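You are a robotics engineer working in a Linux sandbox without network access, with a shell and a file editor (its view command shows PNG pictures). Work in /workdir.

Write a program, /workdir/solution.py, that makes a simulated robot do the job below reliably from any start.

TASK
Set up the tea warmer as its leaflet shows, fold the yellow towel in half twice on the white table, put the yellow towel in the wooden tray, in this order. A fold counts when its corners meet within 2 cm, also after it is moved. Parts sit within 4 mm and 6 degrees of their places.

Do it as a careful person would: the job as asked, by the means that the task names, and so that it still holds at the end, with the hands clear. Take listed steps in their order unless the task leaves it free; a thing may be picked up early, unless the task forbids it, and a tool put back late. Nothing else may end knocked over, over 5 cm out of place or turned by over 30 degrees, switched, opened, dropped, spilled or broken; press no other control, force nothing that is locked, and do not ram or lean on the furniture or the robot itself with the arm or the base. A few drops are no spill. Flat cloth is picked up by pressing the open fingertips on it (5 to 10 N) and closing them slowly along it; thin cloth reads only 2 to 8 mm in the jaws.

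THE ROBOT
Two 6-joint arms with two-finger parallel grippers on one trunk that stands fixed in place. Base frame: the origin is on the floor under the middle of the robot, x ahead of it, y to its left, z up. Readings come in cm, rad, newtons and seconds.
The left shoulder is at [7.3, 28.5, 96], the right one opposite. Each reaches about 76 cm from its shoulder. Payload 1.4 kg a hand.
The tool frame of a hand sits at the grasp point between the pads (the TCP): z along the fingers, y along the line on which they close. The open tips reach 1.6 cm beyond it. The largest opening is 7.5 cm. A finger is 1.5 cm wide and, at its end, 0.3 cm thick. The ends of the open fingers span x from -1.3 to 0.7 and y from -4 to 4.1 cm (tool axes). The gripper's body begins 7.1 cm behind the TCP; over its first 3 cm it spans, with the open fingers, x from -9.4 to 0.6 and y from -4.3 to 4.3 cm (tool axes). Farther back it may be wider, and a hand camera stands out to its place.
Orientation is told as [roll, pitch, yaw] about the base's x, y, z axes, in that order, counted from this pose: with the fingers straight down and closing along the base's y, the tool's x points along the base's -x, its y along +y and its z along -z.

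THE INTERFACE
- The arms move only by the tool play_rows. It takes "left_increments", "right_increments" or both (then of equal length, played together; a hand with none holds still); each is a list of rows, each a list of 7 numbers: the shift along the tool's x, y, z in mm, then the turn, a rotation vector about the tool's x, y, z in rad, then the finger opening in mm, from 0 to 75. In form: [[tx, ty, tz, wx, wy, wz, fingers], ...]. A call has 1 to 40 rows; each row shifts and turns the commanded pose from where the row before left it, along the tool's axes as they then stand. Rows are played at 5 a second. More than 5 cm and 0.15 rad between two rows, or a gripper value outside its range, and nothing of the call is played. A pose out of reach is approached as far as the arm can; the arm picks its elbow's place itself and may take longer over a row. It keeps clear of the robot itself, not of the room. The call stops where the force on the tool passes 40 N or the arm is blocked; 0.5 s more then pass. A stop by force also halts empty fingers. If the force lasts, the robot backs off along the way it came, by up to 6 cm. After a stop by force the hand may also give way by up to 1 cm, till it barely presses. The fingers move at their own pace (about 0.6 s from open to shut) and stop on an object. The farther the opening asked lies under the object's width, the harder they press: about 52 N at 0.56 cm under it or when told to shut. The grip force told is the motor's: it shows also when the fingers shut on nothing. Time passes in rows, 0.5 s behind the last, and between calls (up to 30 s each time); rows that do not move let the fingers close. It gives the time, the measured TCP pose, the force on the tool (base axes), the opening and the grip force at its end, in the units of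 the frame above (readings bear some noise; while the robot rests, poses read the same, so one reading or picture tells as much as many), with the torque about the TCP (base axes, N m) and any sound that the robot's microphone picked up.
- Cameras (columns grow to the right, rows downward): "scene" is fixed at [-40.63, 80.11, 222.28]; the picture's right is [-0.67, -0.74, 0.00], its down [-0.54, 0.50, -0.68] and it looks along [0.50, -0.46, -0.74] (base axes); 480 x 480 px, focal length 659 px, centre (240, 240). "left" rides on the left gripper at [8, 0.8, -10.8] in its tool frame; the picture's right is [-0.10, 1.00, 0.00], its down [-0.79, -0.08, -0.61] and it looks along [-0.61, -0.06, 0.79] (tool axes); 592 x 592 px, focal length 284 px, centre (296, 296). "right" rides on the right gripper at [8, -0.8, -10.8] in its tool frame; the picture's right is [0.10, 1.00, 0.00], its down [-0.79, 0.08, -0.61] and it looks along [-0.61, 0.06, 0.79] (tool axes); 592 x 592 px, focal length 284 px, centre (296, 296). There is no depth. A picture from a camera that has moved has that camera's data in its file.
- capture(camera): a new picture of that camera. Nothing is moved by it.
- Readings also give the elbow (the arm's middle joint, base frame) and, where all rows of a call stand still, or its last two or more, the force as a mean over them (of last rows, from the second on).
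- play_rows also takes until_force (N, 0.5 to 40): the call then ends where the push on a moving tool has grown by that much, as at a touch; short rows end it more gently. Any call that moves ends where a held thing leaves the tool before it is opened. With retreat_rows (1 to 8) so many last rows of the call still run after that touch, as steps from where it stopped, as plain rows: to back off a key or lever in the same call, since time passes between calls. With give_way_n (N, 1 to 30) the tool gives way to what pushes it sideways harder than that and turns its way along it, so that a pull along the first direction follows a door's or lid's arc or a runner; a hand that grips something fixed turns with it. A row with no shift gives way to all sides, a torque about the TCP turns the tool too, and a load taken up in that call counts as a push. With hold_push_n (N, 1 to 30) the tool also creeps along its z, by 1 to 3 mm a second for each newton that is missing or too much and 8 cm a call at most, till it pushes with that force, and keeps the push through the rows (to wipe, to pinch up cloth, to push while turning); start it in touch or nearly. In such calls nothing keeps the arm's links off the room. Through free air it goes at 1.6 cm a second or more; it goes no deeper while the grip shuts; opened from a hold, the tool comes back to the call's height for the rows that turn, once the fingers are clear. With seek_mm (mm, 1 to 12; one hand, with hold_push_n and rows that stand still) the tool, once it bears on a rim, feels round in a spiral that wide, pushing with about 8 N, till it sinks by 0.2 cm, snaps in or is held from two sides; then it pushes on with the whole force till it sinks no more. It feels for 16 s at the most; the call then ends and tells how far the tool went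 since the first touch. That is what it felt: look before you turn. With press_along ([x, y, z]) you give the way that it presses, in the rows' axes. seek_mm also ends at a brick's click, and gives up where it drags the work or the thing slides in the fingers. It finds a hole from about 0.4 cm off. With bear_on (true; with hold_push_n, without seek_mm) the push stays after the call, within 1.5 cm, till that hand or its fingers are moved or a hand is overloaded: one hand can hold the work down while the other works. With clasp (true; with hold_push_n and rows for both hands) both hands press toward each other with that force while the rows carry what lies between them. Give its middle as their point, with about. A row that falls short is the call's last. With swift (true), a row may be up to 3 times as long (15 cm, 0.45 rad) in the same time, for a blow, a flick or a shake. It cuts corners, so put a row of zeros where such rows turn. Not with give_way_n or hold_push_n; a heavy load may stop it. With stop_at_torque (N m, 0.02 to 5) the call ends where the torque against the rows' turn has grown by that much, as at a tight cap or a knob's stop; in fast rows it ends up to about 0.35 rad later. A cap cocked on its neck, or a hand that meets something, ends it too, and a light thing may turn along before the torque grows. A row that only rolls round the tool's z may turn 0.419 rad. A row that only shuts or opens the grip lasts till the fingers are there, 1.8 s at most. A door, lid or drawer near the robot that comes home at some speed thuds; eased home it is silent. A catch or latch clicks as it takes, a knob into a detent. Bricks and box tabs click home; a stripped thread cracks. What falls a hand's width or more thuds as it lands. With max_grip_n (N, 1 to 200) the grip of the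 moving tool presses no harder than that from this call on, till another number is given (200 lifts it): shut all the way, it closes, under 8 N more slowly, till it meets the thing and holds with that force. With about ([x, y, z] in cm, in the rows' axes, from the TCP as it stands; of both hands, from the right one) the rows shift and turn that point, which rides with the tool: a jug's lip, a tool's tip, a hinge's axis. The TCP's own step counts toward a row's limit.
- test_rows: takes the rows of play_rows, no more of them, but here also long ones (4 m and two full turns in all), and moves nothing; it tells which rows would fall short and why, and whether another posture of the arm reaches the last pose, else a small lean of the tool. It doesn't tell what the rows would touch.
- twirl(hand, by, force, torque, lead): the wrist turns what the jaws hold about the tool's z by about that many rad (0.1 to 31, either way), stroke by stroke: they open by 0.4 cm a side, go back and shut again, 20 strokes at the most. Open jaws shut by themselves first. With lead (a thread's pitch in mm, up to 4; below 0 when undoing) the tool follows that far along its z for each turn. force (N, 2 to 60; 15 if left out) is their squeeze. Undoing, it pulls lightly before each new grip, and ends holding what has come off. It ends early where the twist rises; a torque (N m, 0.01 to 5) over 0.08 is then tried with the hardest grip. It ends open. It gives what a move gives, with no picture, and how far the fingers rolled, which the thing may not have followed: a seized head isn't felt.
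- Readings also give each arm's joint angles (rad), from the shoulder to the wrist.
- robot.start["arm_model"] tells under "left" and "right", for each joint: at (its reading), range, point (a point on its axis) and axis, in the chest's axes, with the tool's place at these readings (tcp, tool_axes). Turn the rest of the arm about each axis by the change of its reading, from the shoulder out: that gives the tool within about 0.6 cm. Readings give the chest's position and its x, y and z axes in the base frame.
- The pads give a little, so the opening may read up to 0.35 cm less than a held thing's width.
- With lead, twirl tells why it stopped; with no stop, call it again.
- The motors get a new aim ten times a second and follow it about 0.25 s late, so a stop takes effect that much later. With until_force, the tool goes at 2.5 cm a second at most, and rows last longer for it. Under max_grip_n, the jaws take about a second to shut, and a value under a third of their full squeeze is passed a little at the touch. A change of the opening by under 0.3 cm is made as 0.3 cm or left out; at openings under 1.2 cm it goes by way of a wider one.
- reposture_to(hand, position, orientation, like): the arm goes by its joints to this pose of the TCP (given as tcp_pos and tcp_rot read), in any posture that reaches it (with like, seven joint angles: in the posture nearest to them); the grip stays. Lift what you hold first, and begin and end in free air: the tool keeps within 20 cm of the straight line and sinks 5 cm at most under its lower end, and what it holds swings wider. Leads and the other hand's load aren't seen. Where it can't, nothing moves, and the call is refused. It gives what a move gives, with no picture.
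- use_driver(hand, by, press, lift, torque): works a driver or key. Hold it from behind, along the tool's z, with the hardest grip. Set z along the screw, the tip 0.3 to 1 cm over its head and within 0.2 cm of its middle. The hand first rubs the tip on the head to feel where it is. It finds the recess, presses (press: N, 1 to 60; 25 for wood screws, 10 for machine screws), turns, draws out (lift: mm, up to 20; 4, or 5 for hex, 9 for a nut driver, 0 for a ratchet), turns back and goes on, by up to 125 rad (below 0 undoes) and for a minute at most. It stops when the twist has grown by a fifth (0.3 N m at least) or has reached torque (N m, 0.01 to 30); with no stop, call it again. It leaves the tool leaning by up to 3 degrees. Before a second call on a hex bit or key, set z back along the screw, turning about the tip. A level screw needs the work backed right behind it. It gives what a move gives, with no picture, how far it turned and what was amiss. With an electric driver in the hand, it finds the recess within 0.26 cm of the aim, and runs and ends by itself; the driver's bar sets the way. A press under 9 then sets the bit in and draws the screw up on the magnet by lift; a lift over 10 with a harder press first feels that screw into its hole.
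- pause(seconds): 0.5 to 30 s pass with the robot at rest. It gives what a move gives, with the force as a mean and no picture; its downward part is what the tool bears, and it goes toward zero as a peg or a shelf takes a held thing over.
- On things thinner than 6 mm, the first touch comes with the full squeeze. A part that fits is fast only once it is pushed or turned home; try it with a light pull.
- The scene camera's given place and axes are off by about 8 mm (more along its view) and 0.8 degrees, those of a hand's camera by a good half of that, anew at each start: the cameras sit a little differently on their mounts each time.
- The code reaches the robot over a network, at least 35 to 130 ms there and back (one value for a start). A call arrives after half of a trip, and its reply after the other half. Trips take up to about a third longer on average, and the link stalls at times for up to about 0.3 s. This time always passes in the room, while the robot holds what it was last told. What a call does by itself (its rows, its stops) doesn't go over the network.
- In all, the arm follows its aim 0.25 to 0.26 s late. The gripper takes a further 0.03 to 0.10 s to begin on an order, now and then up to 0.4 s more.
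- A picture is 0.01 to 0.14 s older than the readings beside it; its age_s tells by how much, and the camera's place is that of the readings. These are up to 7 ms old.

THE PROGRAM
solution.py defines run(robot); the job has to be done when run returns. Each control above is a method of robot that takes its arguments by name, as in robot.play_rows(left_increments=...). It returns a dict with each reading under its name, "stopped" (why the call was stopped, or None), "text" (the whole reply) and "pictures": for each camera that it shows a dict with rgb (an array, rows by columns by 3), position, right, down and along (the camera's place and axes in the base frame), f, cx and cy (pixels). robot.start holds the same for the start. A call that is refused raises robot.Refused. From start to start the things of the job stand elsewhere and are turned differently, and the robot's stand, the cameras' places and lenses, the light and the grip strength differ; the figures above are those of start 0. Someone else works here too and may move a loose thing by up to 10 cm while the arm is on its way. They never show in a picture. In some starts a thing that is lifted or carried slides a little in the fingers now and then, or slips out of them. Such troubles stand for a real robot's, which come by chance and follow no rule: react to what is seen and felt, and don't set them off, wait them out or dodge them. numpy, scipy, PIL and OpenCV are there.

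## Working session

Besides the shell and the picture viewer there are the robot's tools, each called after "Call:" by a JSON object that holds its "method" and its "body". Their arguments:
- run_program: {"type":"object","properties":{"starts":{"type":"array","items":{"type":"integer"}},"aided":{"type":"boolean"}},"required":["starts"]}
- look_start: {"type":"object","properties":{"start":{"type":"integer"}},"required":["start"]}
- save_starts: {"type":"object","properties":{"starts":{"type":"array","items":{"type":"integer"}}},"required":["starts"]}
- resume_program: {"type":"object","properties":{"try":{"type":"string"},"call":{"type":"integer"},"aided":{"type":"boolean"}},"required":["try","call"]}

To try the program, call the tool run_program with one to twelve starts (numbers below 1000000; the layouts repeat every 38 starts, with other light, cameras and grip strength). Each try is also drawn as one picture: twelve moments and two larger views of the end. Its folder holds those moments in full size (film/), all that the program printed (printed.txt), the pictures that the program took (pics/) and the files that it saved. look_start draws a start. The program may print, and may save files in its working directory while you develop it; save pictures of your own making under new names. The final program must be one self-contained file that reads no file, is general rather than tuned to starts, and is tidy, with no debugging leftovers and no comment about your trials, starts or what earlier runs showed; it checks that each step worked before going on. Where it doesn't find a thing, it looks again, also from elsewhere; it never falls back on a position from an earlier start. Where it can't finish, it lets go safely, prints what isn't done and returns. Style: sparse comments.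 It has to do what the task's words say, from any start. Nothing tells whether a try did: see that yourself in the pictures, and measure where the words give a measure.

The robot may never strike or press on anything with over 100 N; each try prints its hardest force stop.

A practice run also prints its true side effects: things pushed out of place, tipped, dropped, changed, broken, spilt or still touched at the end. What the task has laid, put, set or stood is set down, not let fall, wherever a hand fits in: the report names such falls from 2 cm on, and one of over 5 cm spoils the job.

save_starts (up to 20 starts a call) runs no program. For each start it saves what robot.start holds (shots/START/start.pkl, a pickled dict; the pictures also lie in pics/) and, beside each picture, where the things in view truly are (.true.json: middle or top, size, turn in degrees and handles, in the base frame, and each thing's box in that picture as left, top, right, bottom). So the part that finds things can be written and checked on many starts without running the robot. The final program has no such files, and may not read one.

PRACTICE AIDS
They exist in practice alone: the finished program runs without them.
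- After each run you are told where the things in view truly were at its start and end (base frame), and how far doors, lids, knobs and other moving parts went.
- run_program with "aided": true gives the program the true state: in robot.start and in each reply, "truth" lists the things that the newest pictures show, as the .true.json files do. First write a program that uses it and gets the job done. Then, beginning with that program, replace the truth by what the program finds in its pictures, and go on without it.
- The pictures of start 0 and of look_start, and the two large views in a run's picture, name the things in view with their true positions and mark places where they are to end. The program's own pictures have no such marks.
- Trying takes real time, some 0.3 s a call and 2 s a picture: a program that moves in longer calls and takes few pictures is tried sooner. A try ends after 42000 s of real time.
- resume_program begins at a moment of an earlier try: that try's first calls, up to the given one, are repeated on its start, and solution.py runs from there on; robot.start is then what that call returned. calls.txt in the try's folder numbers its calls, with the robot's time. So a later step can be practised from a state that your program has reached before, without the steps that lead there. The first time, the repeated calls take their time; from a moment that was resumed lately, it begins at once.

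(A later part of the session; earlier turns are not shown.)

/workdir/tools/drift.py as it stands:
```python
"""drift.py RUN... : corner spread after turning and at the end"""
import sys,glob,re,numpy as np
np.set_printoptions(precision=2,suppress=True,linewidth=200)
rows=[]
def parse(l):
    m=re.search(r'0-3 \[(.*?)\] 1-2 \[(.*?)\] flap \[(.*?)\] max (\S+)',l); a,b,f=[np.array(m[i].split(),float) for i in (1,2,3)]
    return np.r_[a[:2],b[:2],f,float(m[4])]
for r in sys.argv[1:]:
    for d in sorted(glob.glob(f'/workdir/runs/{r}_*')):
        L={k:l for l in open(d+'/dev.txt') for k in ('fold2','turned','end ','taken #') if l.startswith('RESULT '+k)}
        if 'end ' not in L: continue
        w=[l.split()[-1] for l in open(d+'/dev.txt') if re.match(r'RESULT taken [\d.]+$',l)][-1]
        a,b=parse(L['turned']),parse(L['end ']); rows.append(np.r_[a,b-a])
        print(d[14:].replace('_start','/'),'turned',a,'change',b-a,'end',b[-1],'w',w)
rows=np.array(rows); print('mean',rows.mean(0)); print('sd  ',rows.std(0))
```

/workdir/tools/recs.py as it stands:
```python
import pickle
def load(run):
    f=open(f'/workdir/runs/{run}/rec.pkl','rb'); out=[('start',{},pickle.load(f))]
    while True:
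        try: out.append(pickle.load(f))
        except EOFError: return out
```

```bash
cd /workdir && sed -n 256,456p runs/103_start159/dev.txt | cut -c1-230
```

```text
== step infuser
   plan infuser 7.78 [-50.   0.  10.] 
  #132 test_rows {'right_increments': [[47.89867108870706, -117.84681094035841, 98.40876235545883, 0.2378134011372282, 0.14573800550313473, 0.842032354615234, 15.0], [7.937358371360387, -0.8525960874034094, 31.898499708214864, 5.0
  #133 t156 r n13 [ 53.35 -41.35  86.25] [  1. -13. -51.] F [2.2, 0.1, 0.1] w 7.49 0.1    2.0s
   travel right [ 53.5  -40.96  86.92] -50 height 94.4 miss [0.25 0.02 0.88]
  #134 capture {'camera': 'right'} 0.6s
     met warme:0.65/37 teapo:0.84/176 lid:1.00/28 infus:0.98/148  
  #135 t157 r n3 [ 53.67 -41.41  84.43] [  2. -14. -51.] F [0.8, 0.4, 0.1] w 7.49 0.0    0.8s
  #136 capture {'camera': 'right'} 0.6s
     met warme:0.77/26 teapo:0.80/179 lid:1.00/27 infus:0.91/152  
  #137 t159 r n3 [ 53.4  -41.41  82.34] [  1. -14. -51.] F [0.5, -0.7, -0.1] w 7.49 0.1    0.8s
  #138 capture {'camera': 'right'} 0.6s
     met warme:0.87/38 teapo:0.76/151 lid:1.00/21 infus:0.85/147  
  #139 t160 r n2 [ 53.23 -41.52  81.08] [  1. -13. -51.] F [-3.4, 0.7, 0.5] w 7.49 0.1    0.7s
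  #140 capture {'camera': 'right'} 0.6s
     met warme:0.96/49 teapo:0.75/151 lid:1.00/15 infus:0.90/135  
   at grip [ 0.1   0.13 -0.05]
  #141 t162 r n3 [ 53.23 -41.48  81.09] [  1. -13. -51.] F [0.9, -0.4, 0.9] w 6.16 16.7 {'max_grip_n': 20}   1.9s
   gripped 6.16
  #142 capture {'camera': 'right'} 0.5s
     met warme:0.94/50 teapo:0.76/144 lid:0.96/28 infus:0.93/120  
  #143 t164 r n4 [ 53.09 -41.38  82.35] [  1. -13. -51.] F [-0.2, 0.0, -1.0] w 6.16 16.6    1.5s
  #144 capture {'camera': 'right'} 0.5s
     met warme:0.83/41 teapo:0.79/137 lid:0.92/26 infus:0.87/154  
  #145 t168 r n18 [ 54.42 -29.62  97.44] [ -2. -17.  -1.] F [4.4, 0.1, 1.9] w 6.16 16.7    4.4s
   travel right [ 54.14 -29.5   97.15] 0 height 98.6 miss [0.04 0.13 0.06]
  #146 capture {'camera': 'right'} 0.6s
     met warme:0.61/69 teapo:0.92/157 infus:0.86/153  
  #147 t170 r n2 [ 56.02 -29.59  97.4 ] [ -1. -19.  -1.] F [-1.0, 0.1, 0.0] w 6.16 16.3    1.1s
  #148 capture {'camera': 'right'} 0.5s
     met warme:0.56/70 teapo:0.92/184 infus:0.94/152  
   hover [1.44 0.24 7.61 0.   3.83]
  #149 t171 r n4 [ 55.33 -29.54  95.73] [ -1. -15.  -0.] F [2.9, 0.5, 0.2] w 6.16 16.0    1.6s
  #150 t172 r n4 [ 55.3  -29.6   95.71] [ -1. -15.  -0.] F [0.8, -0.5, -0.2] w 6.16 16.4  row 1 (row 1: joint 4 at its end (1 is at the shoulder); short by 0.4 cm an  1.2s
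  #151 t173 r n4 [ 55.54 -29.6   96.19] [ -2. -16.  -0.] F [-1.5, -1.1, -0.9] w 6.16 16.5  row 2 (row 2: joint 4 at its end (1 is at the shoulder); short by 0.7 cm an  1.2s
  #152 capture {'camera': 'right'} 0.5s
     met warme:0.58/67 teapo:0.88/175 infus:0.84/150  
   hover [0.98 0.19 6.5  0.   2.87]
  #153 t174 r n4 [ 55.33 -29.7   96.1 ] [ -1. -16.  -1.] F [-3.0, 0.5, -2.4] w 6.16 16.1  row 1 (row 1: joint 4 at its end (1 is at the shoulder); short by 0.3 cm an  0.9s
  #154 t175 r n4 [ 54.6  -29.62  95.9 ] [ -1. -14.  -1.] F [0.7, 0.0, -0.3] w 6.16 16.7  row 1 (row 1: joint 4 at its end (1 is at the shoulder); short by 0.3 cm an  0.8s
  #155 t176 r n4 [ 54.53 -29.66  96.04] [ -1. -14.  -1.] F [1.0, -0.6, -1.3] w 6.16 16.4  row 1 (row 1: joint 4 at its end (1 is at the shoulder); short by 0.4 cm an  0.8s
  #156 capture {'camera': 'right'} 0.5s
     met warme:0.63/67 teapo:0.89/135 infus:0.88/152  
   hover [-0.11  0.17  6.41  0.    1.37]
  #157 t177 r n4 [ 54.53 -29.66  96.04] [ -1. -14.  -1.] F [1.3, -0.3, -1.1] w 6.16 16.3  row 1 (row 1: joint 4 at its end (1 is at the shoulder); short by 0.4 cm an  0.9s
  #158 t177 r n4 [ 54.47 -29.64  96.09] [ -1. -14.  -1.] F [-0.4, -1.4, -0.9] w 6.16 16.2  row 1 (row 1: joint 4 at its end (1 is at the shoulder); short by 0.4 cm an  0.7s
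  #159 t178 r n4 [ 54.18 -29.66  96.16] [ -1. -14.  -1.] F [1.3, -0.1, -0.6] w 6.16 16.1  row 1 (row 1: joint 4 at its end (1 is at the shoulder); short by 0.4 cm an  0.8s
  #160 capture {'camera': 'right'} 0.5s
     met warme:0.59/64 teapo:0.92/119 infus:0.92/154  
   hover [-0.47  0.16  6.57  0.    1.  ]
  #161 t179 r n4 [ 54.69 -29.67  96.61] [ -2. -15.  -0.] F [-3.9, -0.2, -2.0] w 6.16 15.8  row 1 (row 1: joint 4 at its end (1 is at the shoulder); short by 0.5 cm an  0.9s
  #162 t180 r n2 [ 54.37 -29.71  95.67] [ -2. -13.  -1.] F [0.5, 0.3, -0.8] w 6.16 16.5    0.9s
  #163 t181 r n5 [ 54.58 -29.71  95.99] [ -2. -14.  -1.] F [-5.5, -0.2, -2.6] w 6.16 16.7  row 2 (row 2: joint 4 at its end (1 is at the shoulder); short by 0.4 cm an  1.0s
  #164 capture {'camera': 'right'} 0.5s
     met warme:0.62/69 teapo:0.87/130 infus:0.85/153  
   hover [-0.08  0.11  6.36  0.    1.36]
  #165 t182 r n4 [ 54.42 -29.58  95.95] [ -2. -14.  -0.] F [3.2, -0.2, -0.8] w 6.16 16.3  row 1 (row 1: joint 4 at its end (1 is at the shoulder); short by 0.3 cm an  1.1s
  #166 t183 r n4 [ 54.43 -29.64  95.92] [ -2. -14.  -1.] F [1.1, -0.1, -0.7] w 6.16 15.9  row 1 (row 1: joint 4 at its end (1 is at the shoulder); short by 0.4 cm an  0.8s
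  #167 t184 r n4 [ 54.51 -29.69  96.01] [ -1. -14.  -1.] F [3.3, -0.3, 0.0] w 6.16 16.6  row 1 (row 1: joint 4 at its end (1 is at the shoulder); short by 0.5 cm an  1.0s
  #168 t186 r n8 [ 53.72 -29.67  95.63] [ -1. -12.  -1.] F [0.3, -0.2, -0.5] w 6.16 16.5 {'until_force': 7} stopped in row 6 (right hand): the force on the tool changed by as much as   2.6s
  #169 capture {'camera': 'right'} 0.5s
     met warme:0.74/66 teapo:0.90/102 infus:0.95/155  
   down [-1.19  0.04  6.09  0.    0.22] drop 0.5 stopped in row 6 (right hand): the force on the tool changed by as much as was asked; the commanded pose now lies on the row's line, as far along as the tool got
  #170 t188 r n2 [ 56.55 -29.79  96.3 ] [ -1. -18.  -1.] F [-0.7, -0.1, -1.0] w 6.16 17.4  row 2 (row 2: joint 4 at its end (1 is at the shoulder); short by 0.9 cm an  1.1s
  #171 capture {'camera': 'right'} 0.6s
     met warme:0.54/69 teapo:0.90/198 infus:0.88/156  
   hover [2.13 0.07 6.49 0.   5.25]
  #172 t189 r n6 [ 55.37 -29.74  95.96] [ -1. -16.  -1.] F [-2.9, 0.0, -1.9] w 6.16 16.4  row 2 (row 2: joint 4 at its end (1 is at the shoulder); short by 0.4 cm an  1.1s
  #173 t190 r n4 [ 54.98 -29.7   95.78] [ -1. -15.  -1.] F [-0.2, -0.2, -0.2] w 6.16 16.9  row 1 (row 1: joint 4 at its end (1 is at the shoulder); short by 0.3 cm an  0.8s
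  #174 t191 r n2 [ 55.11 -29.72  95.78] [ -1. -15.  -1.] F [1.5, -0.1, -0.8] w 6.16 16.7    0.9s
  #175 capture {'camera': 'right'} 0.5s
     met warme:0.56/62 teapo:0.89/158 infus:0.89/151  
   hover [0.51 0.05 6.08 0.   2.38]
  #176 t192 r n2 [ 54.57 -29.67  95.57] [ -1. -14.  -1.] F [1.3, -0.5, -1.0] w 6.16 17.4    1.1s
  #177 t193 r n5 [ 54.35 -29.72  95.56] [ -1. -13.  -1.] F [0.6, 0.7, 0.1] w 6.16 16.9  row 1 (row 1: joint 4 at its end (1 is at the shoulder); short by 0.4 cm an  0.8s
  #178 t193 r n5 [ 54.41 -29.68  95.77] [ -1. -14.  -1.] F [1.1, 0.6, -0.8] w 6.16 17.2  row 1 (row 1: joint 4 at its end (1 is at the shoulder); short by 0.3 cm an  0.8s
  #179 capture {'camera': 'right'} 0.5s
     met warme:0.62/63 teapo:0.91/111 infus:0.89/156  
   hover [-0.23  0.05  6.13  0.    1.55]
  #180 t194 r n4 [ 54.43 -29.7   95.77] [ -1. -14.  -1.] F [-0.3, 0.3, -1.5] w 6.16 17.3  row 1 (row 1: joint 4 at its end (1 is at the shoulder); short by 0.6 cm an  0.9s
  #181 t195 r n4 [ 54.43 -29.7   95.78] [ -1. -14.  -1.] F [0.4, -0.3, -2.1] w 6.16 17.0  row 1 (row 1: joint 4 at its end (1 is at the shoulder); short by 0.5 cm an  0.7s
  #182 t196 r n4 [ 54.42 -29.72  95.81] [ -1. -14.  -1.] F [0.5, 0.3, 0.6] w 6.16 16.6  row 1 (row 1: joint 4 at its end (1 is at the shoulder); short by 0.5 cm an  0.8s
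  #183 capture {'camera': 'right'} 0.5s
     met warme:0.58/64 teapo:0.95/110 infus:0.88/155  
   hover [-0.22  0.03  6.17  0.    1.68]
  #184 t197 r n4 [ 54.42 -29.72  95.8 ] [ -1. -14.  -1.] F [0.4, 0.2, -1.2] w 6.16 16.7  row 1 (row 1: joint 4 at its end (1 is at the shoulder); short by 0.5 cm an  1.1s
  #185 t198 r n4 [ 54.42 -29.67  95.8 ] [ -1. -14.  -1.] F [-0.7, 0.3, -1.8] w 6.16 17.3  row 1 (row 1: joint 4 at its end (1 is at the shoulder); short by 0.5 cm an  0.9s
  #186 t199 r n4 [ 54.42 -29.66  95.8 ] [ -1. -14.  -1.] F [0.5, 0.4, -0.9] w 6.16 16.6  row 1 (row 1: joint 4 at its end (1 is at the shoulder); short by 0.5 cm an  1.1s
  #187 capture {'camera': 'right'} 0.7s
     met warme:0.58/62 teapo:0.86/111 infus:0.88/154  
   hover [-0.21  0.05  6.18  0.    1.69]
  #188 t200 r n4 [ 54.18 -29.64  95.9 ] [ -1. -13.  -1.] F [-1.2, 0.1, -1.2] w 6.16 16.7  row 1 (row 1: joint 4 at its end (1 is at the shoulder); short by 0.5 cm an  1.0s
  #189 t200 r n4 [ 54.19 -29.65  95.92] [ -1. -13.  -1.] F [-0.6, 0.2, -1.1] w 6.16 17.1  row 1 (row 1: joint 4 at its end (1 is at the shoulder); short by 0.5 cm an  0.9s
  #190 t201 r n4 [ 54.19 -29.65  95.92] [ -1. -13.  -1.] F [0.1, 0.7, -1.2] w 6.16 16.9  row 1 (row 1: joint 4 at its end (1 is at the shoulder); short by 0.6 cm an  0.8s
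  #191 t204 r n8 [ 54.67 -29.68  94.17] [ -1. -12.  -1.] F [-1.2, -0.3, -1.0] w 6.16 16.6 {'until_force': 7}   3.0s
  #192 capture {'camera': 'right'} 0.7s
     met warme:0.52/61 teapo:0.90/126 infus:0.82/152  
  #193 t206 r n8 [ 54.53 -29.62  91.91] [-1. -9. -1.] F [4.9, -0.6, 0.6] w 6.14 16.7 {'until_force': 7}   3.1s
  #194 capture {'camera': 'right'} 0.6s
     wide warmer 0.44 0.46
     met teapo:0.85/105 infus:0.83/156 lost ['warmer']
  #195 t208 r n7 [ 55.79 -29.66  91.63] [ -1. -12.  -1.] F [-0.8, 0.2, -0.8] w 6.14 16.7 {'until_force': 7} stopped in row 3 (right hand): the force on the tool changed by as much as   1.7s
  #196 capture {'camera': 'right'} 0.5s
     doubt {'warmer': np.float64(0.43), 'grate': np.float64(0.0), 'teapot': np.float64(0.35), 'infuser': np.float64(0.84)}
     met warme:0.64/61 grate:0.57/7 teapo:0.84/154 infus:0.84/152  
   down [0.53 0.06 1.84 0.   4.86] drop 0.5 stopped in row 3 (right hand): the force on the tool changed by as much as was asked; the commanded pose now lies on the row's line, as far along as the tool got
  #197 t209 r n5 [ 57.01 -29.66  92.25] [ -1. -14.  -1.] F [-1.5, -0.4, -0.7] w 6.14 17.1  row 1 (row 1: joint 4 at its end (1 is at the shoulder); short by 0.4 cm an  1.4s
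  #198 capture {'camera': 'right'} 0.7s
     doubt {'warmer': np.float64(0.63), 'grate': np.float64(0.43), 'teapot': np.float64(0.41), 'infuser': np.float64(0.83)}
     wide teapot 0.33 0.47
     met warme:0.58/69 grate:0.56/9 infus:0.83/149 lost ['teapot']
   hover [2.1  0.12 2.23 0.   7.77]
  #199 t210 r n10 [ 56.71 -29.65  92.13] [ -1. -14.  -1.] F [2.2, -0.2, -1.2] w 6.14 16.3  row 1 (row 1: joint 4 at its end (1 is at the shoulder); short by 0.5 cm an  2.1s
  #200 t211 r n11 [ 56.98 -29.68  92.52] [ -1. -15.  -1.] F [-1.1, -0.6, -0.3] w 6.14 17.0  row 1 (row 1: joint 4 at its end (1 is at the shoulder); short by 0.3 cm an  1.0s
  #201 t212 r n10 [ 56.47 -29.65  92.37] [ -1. -14.  -1.] F [1.2, -0.5, -1.5] w 6.14 16.5  row 1 (row 1: joint 4 at its end (1 is at the shoulder); short by 0.4 cm an  1.1s
  #202 capture {'camera': 'right'} 0.6s
     wide teapot 0.42 0.83
     met warme:0.65/81 grate:0.38/32 teapo:0.78/122 infus:0.81/153  
   hover [0.29 0.05 2.38 0.   6.7 ]
  #203 t213 r n10 [ 56.47 -29.67  92.39] [ -1. -14.  -1.] F [0.3, -0.7, -0.7] w 6.14 16.6  row 1 (row 1: joint 4 at its end (1 is at the shoulder); short by 0.5 cm an  1.3s
  #204 t214 r n10 [ 56.12 -29.65  92.64] [ -1. -13.  -1.] F [0.0, 0.3, -1.1] w 6.14 16.8  row 1 (row 1: joint 4 at its end (1 is at the shoulder); short by 0.5 cm an  1.1s
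  #205 t215 r n10 [ 56.1  -29.65  92.8 ] [ -1. -13.  -1.] F [-3.5, -1.0, -0.8] w 6.14 16.5  row 1 (row 1: joint 4 at its end (1 is at the shoulder); short by 0.5 cm an  1.1s
  #206 capture {'camera': 'right'} 0.5s
     met warme:0.61/80 grate:0.59/22 teapo:0.83/109 infus:0.86/153  
   hover [ 0.14 -0.02  2.87  0.    5.73]
  #207 t218 r n7 [ 55.61 -29.64  93.  ] [ -1. -13.  -1.] F [-1.0, 0.3, -2.1] w 6.14 16.5 {'until_force': 7}   2.9s
  #208 capture {'camera': 'right'} 0.6s
     met warme:0.56/72 teapo:0.77/124 infus:0.80/155 lost ['grate']
  #209 t220 r n6 [ 55.49 -29.55  92.59] [ -0. -12.  -1.] F [0.3, -0.2, -1.2] w 6.14 16.6 {'until_force': 7}   2.3s
  #210 capture {'camera': 'right'} 0.5s
     met warme:0.58/67 teapo:0.81/135 infus:0.76/152 lost ['grate']
  #211 t221 r n5 [ 55.42 -29.48  91.57] [  0. -11.  -1.] F [-0.2, -0.2, -1.4] w 6.14 16.9 {'until_force': 7} row 4 (row 4: joint 4 at its end (1 is at the shoulder); short by 0.3 cm an  1.9s
  #212 capture {'camera': 'right'} 0.6s
     met warme:0.47/57 teapo:0.78/144 infus:0.81/149  
  #213 t224 r n7 [ 55.89 -29.6   90.53] [ -0. -11.  -1.] F [-0.6, -0.2, 0.2] w 6.14 16.6 {'until_force': 7} stopped in row 7 (right hand): the force on the tool changed by as much as   3.4s
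  #214 capture {'camera': 'right'} 0.6s
     doubt {'warmer': np.float64(0.42), 'grate': np.float64(0.0), 'teapot': np.float64(0.37), 'infuser': np.float64(0.83)}
     met warme:0.75/52 teapo:0.68/145 infus:0.83/149 lost ['grate']
  #215 t226 r n6 [ 55.58 -29.58  90.42] [  0. -10.  -0.] F [0.4, 0.7, 3.0] w 6.14 17.2 {'until_force': 7}   3.4s
  #216 capture {'camera': 'right'} 0.7s
     met warme:0.66/59 grate:0.60/10 teapo:0.83/114 infus:0.88/150  
   down [0.1  0.09 0.71 0.   1.04] drop 0.0 stopped in row 7 (right hand): the force on the tool changed by as much as was asked; the commanded pose now lies on the row's line, as far along as the tool got
  #217 t228 r n7 [ 56.97 -29.65  90.93] [  0. -13.  -1.] F [2.5, 0.1, -2.2] w 6.14 17.0  row 3 (row 3: joint 4 at its end (1 is at the shoulder); short by 1.0 cm an  2.9s
  #218 capture {'camera': 'right'} 0.5s
     wide teapot 0.38 0.74
     met warme:0.64/81 grate:0.38/24 teapo:0.75/140 infus:0.79/149  
   hover [0.64 0.08 0.93 0.   3.94]
  #219 t229 r n12 [ 56.97 -29.66  90.94] [  0. -13.  -1.] F [0.4, 0.5, -1.3] w 6.14 16.6  row 1 (row 1: joint 4 at its end (1 is at the shoulder); short by 0.4 cm an  1.2s
  #220 t230 r n12 [ 56.38 -29.65  90.99] [  0. -12.  -1.] F [1.1, 0.7, -0.9] w 6.14 17.0  row 1 (row 1: joint 4 at its end (1 is at the shoulder); short by 0.4 cm an  0.9s
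  #221 t231 r n12 [ 56.34 -29.64  91.29] [  0. -12.  -1.] F [-1.1, 0.1, -0.9] w 6.14 16.3  row 1 (row 1: joint 4 at its end (1 is at the shoulder); short by 0.4 cm an  0.9s
  #222 capture {'camera': 'right'} 0.5s
     wide grate 0.42 0.58
     met warme:0.68/79 teapo:0.86/115 infus:0.81/151 lost ['grate']
   hover [0.15 0.08 1.38 0.   3.33]
  #223 t232 r n12 [ 56.59 -29.65  91.67] [  0. -13.  -1.] F [-0.9, 0.1, -0.9] w 6.14 16.6  row 1 (row 1: joint 4 at its end (1 is at the shoulder); short by 0.3 cm an  1.2s
  #224 t233 r n11 [ 56.62 -29.64  91.85] [  0. -13.  -1.] F [1.3, 0.7, -0.5] w 6.14 16.3  row 1 (row 1: joint 4 at its end (1 is at the shoulder); short by 0.5 cm an  0.8s
  #225 t234 r n11 [ 56.13 -29.55  91.91] [  0. -12.  -0.] F [4.7, 0.6, -0.7] w 6.14 16.5  row 1 (row 1: joint 4 at its end (1 is at the shoulder); short by 0.4 cm an  1.1s
  #226 capture {'camera': 'right'} 0.7s
     wide grate 0.38 0.33
     met warme:0.62/77 teapo:0.78/115 infus:0.82/153 lost ['grate']
   hover [0.14 0.07 1.97 0.   3.82]
  #227 t235 r n11 [ 56.13 -29.64  92.27] [  0. -13.  -1.] F [-2.0, 0.1, -1.3] w 6.14 16.4  row 1 (row 1: joint 4 at its end (1 is at the shoulder); short by 0.4 cm an  2.0s
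  #228 t236 r n10 [ 55.93 -29.62  92.33] [  0. -12.  -1.] F [-0.7, 0.1, -1.8] w 6.14 17.3  row 1 (row 1: joint 4 at its end (1 is at the shoulder); short by 0.5 cm an  1.0s
  #229 t236 r n10 [ 55.72 -29.61  92.36] [  0. -12.  -1.] F [1.6, 0.0, -0.8] w 6.14 16.6  row 1 (row 1: joint 4 at its end (1 is at the shoulder); short by 0.4 cm an  1.1s
  #230 capture {'camera': 'right'} 0.7s
     met warme:0.65/82 teapo:0.83/108 infus:0.79/154 lost ['grate']
   hover [-0.1   0.03  2.45  0.    2.63]
  #231 t238 r n10 [ 55.74 -29.59  92.73] [  0. -12.  -1.] F [-3.4, 0.2, -2.2] w 6.14 17.2  row 1 (row 1: joint 4 at its end (1 is at the shoulder); short by 0.5 cm an  1.5s
  #232 t238 r n9 [ 55.88 -29.57  92.98] [  0. -13.  -1.] F [-0.8, -1.1, -1.5] w 6.14 16.6  row 1 (row 1: joint 4 at its end (1 is at the shoulder); short by 0.4 cm an  0.9s
  #233 t239 r n9 [ 55.75 -29.57  92.88] [  0. -13.  -1.] F [0.5, 0.0, 0.2] w 6.14 16.8  row 1 (row 1: joint 4 at its end (1 is at the shoulder); short by 0.4 cm an  0.8s
  #234 capture {'camera': 'right'} 0.5s
     met warme:0.57/75 grate:0.45/20 teapo:0.82/135 infus:0.77/150  
   hover [0.16 0.04 3.   0.   3.04]
  #235 t240 r n9 [ 55.68 -29.64  93.01] [  0. -13.  -1.] F [0.9, -0.4, -1.0] w 6.14 16.5  row 1 (row 1: joint 4 at its end (1 is at the shoulder); short by 0.5 cm an  1.0s
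  #236 t241 r n9 [ 55.58 -29.5   93.14] [  1. -13.  -1.] F [0.5, 0.5, -0.3] w 6.14 16.6  row 1 (row 1: joint 4 at its end (1 is at the shoulder); short by 0.4 cm an  0.9s
  #237 t242 r n9 [ 55.44 -29.52  93.18] [  1. -12.  -1.] F [-0.2, 0.1, -1.2] w 6.14 16.4  row 1 (row 1: joint 4 at its end (1 is at the shoulder); short by 0.4 cm an  1.0s
  #238 t244 r n5 [ 55.3  -29.44  93.87] [  1. -13.  -1.] F [-4.7, 0.2, -2.1] w 6.14 16.9 {'until_force': 7}   2.8s
  #239 capture {'camera': 'right'} 0.5s
     met warme:0.61/69 teapo:0.86/139 infus:0.82/151  
  #240 t246 r n5 [ 55.15 -29.52  92.71] [  1. -11.  -1.] F [-0.8, -0.6, -1.7] w 6.14 16.5 {'until_force': 7}   2.0s
  #241 capture {'camera': 'right'} 0.5s
     met warme:0.58/66 teapo:0.88/129 infus:0.84/152  
  #242 t248 r n5 [ 54.69 -29.47  91.62] [ 1. -9. -1.] F [-0.9, -0.1, -1.3] w 6.14 16.6 {'until_force': 7}   2.0s
  #243 capture {'camera': 'right'} 0.6s
     met warme:0.46/52 teapo:0.91/107 infus:0.90/151  
  #244 t250 r n7 [ 54.84 -29.53  90.4 ] [ 0. -8. -1.] F [-3.3, -0.2, -0.5] w 6.14 16.3 {'until_force': 7}   2.9s
  #245 capture {'camera': 'right'} 0.6s
     wide warmer 0.4 0.8
     met warme:0.81/31 teapo:0.85/114 infus:0.85/150  
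  #246 t251 r n3 [ 54.84 -29.53  90.42] [ 0. -8. -1.] F [-1.7, 0.4, 0.3] w 6.14 17.1 {'until_force': 7} row 1 (row 1: joint 4 at its end (1 is at the shoulder); short by 0.3 cm an  2.2s
  #247 capture {'camera': 'right'} 0.6s
     met warme:0.87/31 teapo:0.83/111 infus:0.87/149  
   down [-0.12 -0.08  0.71  0.    1.13] drop 0.2 None
  #248 t252 r n2 [ 54.62 -29.48  90.2 ] [ 0. -8. -1.] F [-0.7, 0.2, 0.4] w 7.02 0.1    1.5s
  #249 t255 r n10 [ 55.18 -29.5   99.94] [  1. -20.  -1.] F [-3.4, -1.1, -2.2] w 7.02 0.1    1.7s
  #250 capture {'camera': 'right'} 0.5s
     met warme:0.74/34 teapo:0.91/127 infus:0.99/136  
   PLACED infuser [-0.25  0.04  0.21  0.    0.31]
TRUTH teali:-0.1,-0.1,0.0 | grate:-0.1,-0.1,-0.0 y0 | teapo:-0.3,0.5,-0.0 y-4 | ginge:-0.5,0.6,0.0 | infus:-0.2,0.5,0.0
== step ball
   plan ball 5.01 [ 0.  0. 20.] 
```

```bash
cd /workdir && python tools/drift.py 097 098 102 103; grep -E '^RESULT|^STATE' runs/103_start153/dev.txt | sed -n '/state2/,$p' | cut -c1-220
```

```text
097/38 turned [ 0.    0.1   0.4   0.   -0.3  -0.25  0.9 ] change [ 0.1   0.1   0.1   0.    0.1   0.05 -0.1 ] end 0.8 w 0.24
097/42 turned [-0.5   0.    0.6  -0.2   0.25  0.3   0.9 ] change [ 0.3  -0.9   0.    0.   -0.05  0.05  0.1 ] end 1.0 w 0.28
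097/44 turned [-0.3   0.1   0.6   0.3  -0.05 -0.7   1.2 ] change [ 0.1   0.1   0.2  -0.3  -0.05  0.2  -0.2 ] end 1.0 w 0.23
097/63 turned [-0.4   0.    0.8  -0.3  -0.   -0.25  0.9 ] change [ 0.1  -0.8   0.    0.    0.05  0.    0.1 ] end 1.0 w 0.29
097/73 turned [-0.5   0.    0.6  -0.3  -0.15  0.05  1.2 ] change [ 0.5  -1.    0.2   0.    0.15 -0.3  -0.1 ] end 1.1 w 0.26
097/74 turned [-0.7   0.    0.7   0.1  -0.1  -0.35  1.1 ] change [ 0.3  -0.6   0.   -0.3  -0.05  0.25 -0.1 ] end 1.0 w 0.33
097/75 turned [-0.1  0.1  0.7 -0.1 -0.4  0.   1.1] change [ 0.2 -0.4  0.   0.   0.1  0.1 -0.2] end 0.9 w 0.25
097/84 turned [-0.2   0.1   0.7  -0.1  -0.45  0.1   1.2 ] change [ 0.5  -0.9   0.   -0.1   0.35 -0.2  -0.3 ] end 0.9 w 0.22
097/90 turned [-0.1  0.1  0.7  0.1 -0.6  0.2  1.2] change [ 0.1   0.2   0.   -0.2  -0.05  0.1   0.1 ] end 1.3 w 0.29
097/93 turned [-0.3   0.2   0.8  -0.2   0.05 -0.7   1.2 ] change [ 0.3  -0.5  -0.1   0.    0.2  -0.25  0.2 ] end 1.4 w 0.2
097/96 turned [-0.4  -0.1   0.8  -0.4   0.2   0.25  0.9 ] change [ 0.4  -0.8   0.3  -0.3   0.05  0.25  0.5 ] end 1.4 w 0.25
098/76 turned [ 0.    0.1   0.8   0.2  -0.1  -0.55  1.  ] change [ 0.1   0.    0.   -0.3   0.15  0.25 -0.2 ] end 0.8 w 0.24
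098/77 turned [-0.2  0.1  0.8 -0.1 -0.3  0.1  1.1] change [0.1  0.2  0.   0.   0.05 0.1  0.  ] end 1.1 w 0.3
098/78 turned [-0.8  0.2  0.6 -0.2 -0.   0.1  1.2] change [ 0.1  -0.4   0.2  -0.1  -0.15  0.55  0.3 ] end 1.5 w 0.3
098/79 turned [-0.3 -0.2  0.3  0.6  0.4 -0.5  1.1] change [ 0.4  -0.7   0.1  -0.4   0.25 -0.05  0.3 ] end 1.4 w 0.24
098/80 turned [-0.9  0.3  0.5  0.3 -0.2  0.2  1.2] change [ 0.4  -1.1   0.   -0.2   0.   -0.25 -0.1 ] end 1.1 w 0.3
098/81 turned [-0.1  -0.1   0.7   0.   -0.3  -0.45  1.1 ] change [0.   0.1  0.   0.   0.   0.05 0.  ] end 1.1 w 0.26
098/83 turned [-0.2 -0.4  0.6  0.2 -0.4 -0.4  1.3] change [ 0.4  -0.9   0.   -0.4   0.2  -0.05  0.  ] end 1.3 w 0.24
098/85 turned [-0.1   0.    0.6   0.1  -0.25  0.45  1.  ] change [ 0.3 -0.7 -0.1 -0.3  0.1 -0.1  0. ] end 1.0 w 0.3
098/86 turned [-0.2 -0.3  0.8  0.1  1.1 -0.6  1.8] change [ 0.2  -0.6  -0.1  -0.3   0.25  0.05  0.4 ] end 2.2 w 0.24
098/87 turned [-0.3  -0.2   0.8  -0.4   1.05 -0.1   1.6 ] change [ 0.   -0.6   0.   -0.1   0.    0.05  0.  ] end 1.6 w 0.29
098/88 turned [-0.2   0.3   0.6   0.2  -0.1  -0.25  1.  ] change [ 0.    0.    0.2  -0.3   0.    0.05  0.  ] end 1.0 w 0.24
098/89 turned [-0.2  -0.4   0.7  -0.1   0.05 -0.75  1.2 ] change [ 0.3  -0.7  -0.1   0.    0.2   0.05  0.3 ] end 1.5 w 0.25
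102/102 turned [-0.2   0.4   0.9  -0.2  -0.65  0.    1.5 ] change [-0.1   0.1   0.1   0.   -0.1   0.25  0.2 ] end 1.7 w 0.26
102/105 turned [-0.5  -0.2   0.6   0.1  -0.05 -0.25  0.9 ] change [ 0.4  -0.7   0.1  -0.4   0.05  0.15  0.1 ] end 1.0 w 0.32
102/108 turned [-0.5  0.1  0.5  0.3 -0.5 -0.2  1.3] change [ 0.8  -1.1   0.1  -0.3   0.45 -0.5   0.1 ] end 1.4 w 0.18
102/111 turned [-0.5   0.1   0.8  -0.3  -0.75  0.1   1.6 ] change [ 0.4  -1.    0.3  -0.2   0.15  0.1  -0.1 ] end 1.5 w 0.3
102/114 turned [-1.    0.    0.8   0.1  -0.8   0.25  1.8 ] change [ 0.4 -0.5  0.  -0.3  0.1  0.2 -0.2] end 1.6 w 0.32
102/117 turned [-0.8   0.2   0.8   0.1   0.4  -2.15  2.5 ] change [ 0.2  -0.4   0.   -0.1   0.5   0.25 -0.1 ] end 2.4 w 0.19
102/120 turned [-0.4   0.8   1.2  -0.1  -0.3  -0.15  1.3 ] change [ 0.    0.    0.3  -0.1  -0.15  0.45  0.5 ] end 1.8 w 0.27
102/126 turned [-0.4   0.1   0.7  -0.2  -0.45  0.25  1.3 ] change [-0.3  0.1  0.1  0.1 -0.5  0.8  0.9] end 2.2 w 0.33
102/132 turned [-0.2  -0.5   0.7  -0.4  -0.75  0.15  1.5 ] change [ 0.5  -0.9   0.   -0.1   0.55 -0.3  -0.1 ] end 1.4 w 0.2
103/111 turned [-0.4  -0.1   0.8  -0.2  -0.3  -0.35  1.2 ] change [ 0.3  -0.8   0.1  -0.1   0.1   0.15 -0.1 ] end 1.1 w 0.33
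103/123 turned [-0.4   0.1   0.6   0.   -0.3  -0.05  1.1 ] change [ 0.2  -0.8   0.1  -0.3   0.05  0.05 -0.2 ] end 0.9 w 0.3
103/129 turned [-0.6   0.1   0.7  -0.1  -0.05  0.1   1.  ] change [ 0.3  -0.9   0.2  -0.2   0.15 -0.05  0.  ] end 1.0 w 0.78
103/135 turned [-0.5  -0.1   0.6  -0.1   0.45 -0.1   1.1 ] change [ 0.4  -0.8   0.1  -0.1   0.15 -0.05  0.2 ] end 1.3 w 0.28
103/138 turned [-0.8   0.4   0.6   0.1  -0.8   0.15  1.7 ] change [ 0.1 -0.5  0.1 -0.1 -0.2  0.4  0.2] end 1.9 w 0.29
103/141 turned [-0.2   0.    0.6  -0.1  -0.1  -0.55  1.  ] change [-0.1  0.2  0.1  0.  -0.1  0.1  0. ] end 1.0 w 0.24
103/144 turned [-0.2   0.1   0.7   0.1  -0.25 -0.6   1.2 ] change [ 0.2   0.1   0.1  -0.1   0.15 -0.1  -0.2 ] end 1.0 w 0.26
103/147 turned [-1.2   0.4   0.7   0.3  -0.65  0.55  1.8 ] change [ 0.5  -0.9   0.1  -0.4   0.   -0.05 -0.2 ] end 1.6 w 0.27
103/150 turned [ 0.  -0.1  0.6  0.1 -0.4 -0.4  1.1] change [ 0.3  -0.9   0.   -0.2   0.25 -0.05  0.1 ] end 1.2 w 0.23
103/153 turned [-0.6  -0.1   0.5  -0.1  -0.85  0.2   1.6 ] change [-0.2   0.4   0.2  -0.1  -0.5   1.35  1.3 ] end 2.9 w 0.28
103/156 turned [-0.6   0.1   0.5   0.2  -0.05  0.15  0.9 ] change [ 0.2  -0.8   0.1  -0.3  -0.15  0.15  0.1 ] end 1.0 w 0.32
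103/159 turned [-0.2  -0.3   1.    0.   -0.5   0.45  1.3 ] change [ 0.2  -0.7  -0.1  -0.2   0.15 -0.05  0.  ] end 1.3 w 0.23
mean [-0.39  0.03  0.68 -0.01 -0.19 -0.15  1.25  0.23 -0.49  0.07 -0.16  0.07  0.1   0.08]
sd   [0.27 0.24 0.15 0.22 0.42 0.45 0.32 0.21 0.44 0.11 0.14 0.2  0.3  0.3 ]
STATE state2.pkl call 363
RESULT located [43.3 -1.8] -59.7 0.97
RESULT slid -60 # 375 0-3 [-0.5 -0.3  0.3] 1-2 [0.4 0.2] flap [-0.75 -0.25] max 1.4 top 3.5
RESULT located [43.5 -2.5] -90.2 0.96
RESULT slid -42 # 386 0-3 [-0.6 -0.1  0.4] 1-2 [ 0.5 -0.1] flap [-0.85  0.2 ] max 1.6 top 3.6
RESULT turned # 386 0-3 [-0.6 -0.1  0.4] 1-2 [ 0.5 -0.1] flap [-0.85  0.2 ] max 1.6 top 3.6
RESULT touched 0.5 [ 0.02  0.   -0.55] [-1.5  0.9  2.4]
RESULT under [ 0.93 -2.08 -0.56] [-1.8  0.5  1.9]
RESULT taken 0.28
RESULT taken # 398 0-3 [-0.6  0.   0.4] 1-2 [ 0.6 -0.1] flap [-0.9   0.55] max 1.8 top 3.0
RESULT on rim # 400 0-3 [-0.9  0.3  0.6] 1-2 [ 0.7 -0.1] flap [-1.2  1.2] max 3.2 top 6.9
RESULT inside # 402 0-3 [-0.7  0.4  0.2] 1-2 [ 0.6 -0.3] flap [-1.25  1.65] max 2.8 top 5.8
RESULT tail [3.7 1.8 2.  3.4] [1.3 0.6 0.7 1. ]
RESULT in tray 0.67 0.0
RESULT end # 409 0-3 [-0.8  0.3  0.3] 1-2 [ 0.7 -0.2] flap [-1.35  1.55] max 2.9 top 3.0
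STATE state3.pkl call 409
STATE state4.pkl call 414
```

```bash
cd /workdir && grep -nE '^def ' dev/lab.py; sed -n '/^def result/,/^def /p' dev/lab.py | cut -c1-250 | head -30; cat tools/pm.py | cut -c1-200 | head -30
```

```text
2:def which(robot):
5:def debug_picture(t, arm): t.worker.robot.capture(camera=arm.side)
6:def debug_plan(t, p):
10:def truth_of(t):
12:def debug_corners(t, tag):
14:def result(t, tag):
17:def quick_start(robot):
23:def pretend(w):
30:def debug_scoop(self, x, tag):
34:def debug_step(w, tea, t, left):
39:def debug_hang(t, arms, stopped=None):
43:def pack_sheet(s):
46:def unkeep(t, w):
52:def debug_again(t):
def result(t, tag):
    C, T = truth_of(t); d = lambda a, b: (C[a] - C[b]).round(1)
    log('RESULT', tag, '#', t.worker.robot.n, '0-3', d(0, 3), '1-2', d(1, 2)[:2], *(('flap', (C[0] + C[3] - C[1] - C[2])[:2].round(1) / 2, 'max', norm(C[:, None] - C, axis=2).max().round(1)) if tag != 'fold1' else ()), 'top', round(T['top_z'] - 74, 1
def quick_start(robot):
"""pm.py cols w crop(x0,y0,x1,y1|full) run:call,call ... -> view/m.png (pictures by call number)"""
import sys,glob,cv2,numpy as np,pickle
sys.path.insert(0,'/workdir/tools')
from recs import load
cols,w=int(sys.argv[1]),int(sys.argv[2]); crop=None if sys.argv[3]=='full' else list(map(int,sys.argv[3].split(',')))
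ims=[]; cv2.imwrite('/workdir/view/m.png',np.zeros((8,8,3),np.uint8))
for a in sys.argv[4:]:
    run,sel=a.split(':'); run=glob.glob(f'/workdir/runs/{run}*')[0] if '_' not in run else '/workdir/runs/'+run
    L=[l.split() for l in open(run+'/dev.txt') if l.startswith('  #') and ' capture ' in l]
    files=sorted(glob.glob(run+'/pics/*.png'))[-len(L):]; by={int(l[0][1:]):f for l,f in zip(L,files)}; ks=sorted(by)
    for s in sel.split(','):
        if s[0]=='p': fs=[(s,glob.glob(f'{run}/plan_{int(s[1:]):03d}.jpg')[0])]
        elif '-' in s[1:]: lo,hi=s.rstrip('lrs').split('-'); fs=[(k,by[k]) for k in ks if int(lo)<=k<=int(hi) and (s[-1].isdigit() or by[k].split('_')[-1][0]==s[-1])]
        else: k=ks[int(s)] if s[0]=='-' else min(ks,key=lambda k:abs(k-int(s)+.1)); fs=[(k,by[k])]
        for k,f in fs:
            im=cv2.imread(f); h=w if not crop else w*(crop[3]-crop[1])//(crop[2]-crop[0])
            if crop and s[0]!='p' and 'scene' not in f: im=im[crop[1]:crop[3],crop[0]:crop[2]]
            if 'scene' in f: im=im[100:480,0:380]
            sc=min(w/im.shape[1],h/im.shape[0]); im=cv2.resize(im,None,fx=sc,fy=sc,interpolation=cv2.INTER_AREA if sc<1 else cv2.INTER_CUBIC)
            o=np.zeros((h,w,3),np.uint8); o[:im.shape[0],:im.shape[1]]=im[:h,:w]
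            cv2.putText(o,f'{run.split("/")[-1].replace("_start","/")} #{k}{f.split("_")[-1][0] if s[0]!="p" else ""}',(3,13),0,.45,(0,0,255),1,16); ims.append(o)
ims+=[ims[0]*0]*(-len(ims)%cols)
cv2.imwrite('/workdir/view/m.png',np.vstack([np.hstack(ims[i:i+cols]) for i in range(0,len(ims),cols)]))
```

```bash
cd /workdir && sed -n '/RESULT turned/,/RESULT end/p' runs/103_start153/dev.txt | cut -c1-250; sed -n '/^def debug_hang/,/^def /p' dev/lab.py | cut -c1-250; python tools/pm.py 3 500 full 103_start153:387-409 102_start126:-4,-3,-2
```

```text
RESULT turned # 386 0-3 [-0.6 -0.1  0.4] 1-2 [ 0.5 -0.1] flap [-0.85  0.2 ] max 1.6 top 3.6
  #387 t507 l n11 [43.44 -1.31 85.22] [  2.  -8. -78.] F [-3.0, 2.6, 0.2] w 0.0 45.8    2.0s
   travel left [43.22  0.05 85.09] -75 height 95.1 miss [-0.04 -0.2   0.14]
  #388 capture {'camera': 'left'} 0.8s
     met   
  #389 t513 l n24 [41.01  6.97 82.28] [-61. -13.  23.] F [-1.0, 0.6, 2.1] w 3.6 0.0    3.5s
   travel left [41.55  7.67 81.55] 12 height 84.9 miss [ 0.26 -0.09  0.19]
  #390 t514 l n2 [41.44  6.06 79.58] [-61. -12.  24.] F [-0.3, 0.1, 1.5] w 3.6 0.0    0.7s
  #391 t515 l n3 [41.54  6.05 78.27] [-62. -13.  24.] F [0.9, -0.9, -1.3] w 3.6 0.0    0.8s
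  #392 t517 l n6 [41.56  6.05 77.73] [-62. -13.  24.] F [-1.5, 0.9, 2.4] w 3.59 0.1 {'hold_push_n': 2}   1.1s
RESULT touched 0.5 [ 0.02  0.   -0.55] [-1.5  0.9  2.4]
  #393 t518 l n5 [42.42  3.93 77.81] [-62. -13.  24.] F [-1.8, 0.5, 1.9] w 3.6 0.1 {'hold_push_n': 2}   3.7s
RESULT under [ 0.93 -2.08 -0.56] [-1.8  0.5  1.9]
  #394 capture {'camera': 'left'} 1.5s
  #395 t519 l n1 [42.29  3.76 77.88] [-62. -13.  24.] F [0.2, -0.4, 0.6] w 3.6 0.0    2.9s
  #396 t520 l n1 [42.24  3.72 77.91] [-62. -13.  24.] F [0.5, -0.3, -1.1] w 3.6 0.0    2.9s
  #397 t521 l n1 [42.13  3.78 78.01] [-62. -13.  24.] F [0.8, 0.1, -1.5] w 3.6 0.0    3.1s
  #398 t524 l n10 [41.93  3.77 77.94] [-61. -12.  24.] F [-0.4, 0.4, -0.1] w 0.28 59.8 {'max_grip_n': 200}   13.3s
RESULT taken 0.28
RESULT taken # 398 0-3 [-0.6  0.   0.4] 1-2 [ 0.6 -0.1] flap [-0.9   0.55] max 1.8 top 3.0
  #399 t530 l n27 [43.43 32.59 80.44] [-59. -14.  15.] F [-1.5, -0.7, 0.8] w 0.28 59.7    24.6s
  #400 capture {'camera': 'left'} 1.0s
   hang 400 [43.1 31.5  5.9] [0.28]  [ -8.3 -11.9   2.1  -6.3 -13.3   0.1  -7.  -13.2   0.5  -7.4 -12.2   1.5]
RESULT on rim # 400 0-3 [-0.9  0.3  0.6] 1-2 [ 0.7 -0.1] flap [-1.2  1.2] max 3.2 top 6.9
  #401 t532 l n7 [42.99 40.55 79.2 ] [-58. -13.  15.] F [-0.7, -2.4, 0.2] w 0.28 60.1    8.2s
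  #402 capture {'camera': 'left'} 0.8s
   hang 402 [42.6 39.3  4.8] [0.28]  [ -7.8 -11.6   1.2  -5.9 -13.6   0.6  -6.5 -13.3   0.7  -7.1 -12.    1. ]
RESULT inside # 402 0-3 [-0.7  0.4  0.2] 1-2 [ 0.6 -0.3] flap [-1.25  1.65] max 2.8 top 5.8
  #403 t536 l n14 [43.31 38.83 77.68] [-20. -18.   7.] F [1.2, 0.5, -0.8] w 0.28 59.9    14.6s
  #404 capture {'camera': 'left'} 1.0s
   hang 404 [42.4 38.3  2. ] [0.28]  [ -7.7 -11.5   1.3  -5.7 -13.3   0.6  -6.3 -13.    0.7  -6.9 -11.8   1. ]
  #405 t538 l n4 [43.3  38.83 77.64] [-19. -18.   7.] F [0.1, -0.4, 0.6] w 1.58 0.0 {'max_grip_n': 200}   5.4s
  #406 t540 l n11 [42.76 43.97 85.13] [-18. -18.   6.] F [1.4, 0.2, -1.5] w 1.58 0.1    5.0s
  #407 capture {'camera': 'left'} 0.5s
   hang 407 [41.9 43.3  9.6] [1.58]  [ -7.2 -16.5   1.3  -5.1 -18.3   0.6  -5.8 -18.1   0.7  -6.4 -16.8   1. ]
RESULT tail [3.7 1.8 2.  3.4] [1.3 0.6 0.7 1. ]
  #408 t544 l n11 [46.04 28.89 91.38] [-1. -9. 12.] F [-0.8, 0.0, -0.8] w 0.0 45.6    1.6s
   travel left [45.3  29.26 90.84] 15 height 90.8 miss [-0.13 -0.04 -0.51]
  #409 capture {'camera': 'left'} 0.5s
     met tray:1.00/181  
RESULT in tray 0.67 0.0
RESULT end # 409 0-3 [-0.8  0.3  0.3] 1-2 [ 0.7 -0.2] flap [-1.35  1.55] max 2.9 top 3.0
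def debug_hang(t, arms, stopped=None):
    for arm in arms: debug_picture(t, arm)
    m = np.mean([tip_of(a) for a in arms], axis=0)
    log('   hang', t.worker.robot.n, (m - [0, 0, 74]).round(1), [a.width for a in arms], stopped or '', (truth_of(t)[0] - on_table(m)).ravel().round(1))
def pack_sheet(s):
```

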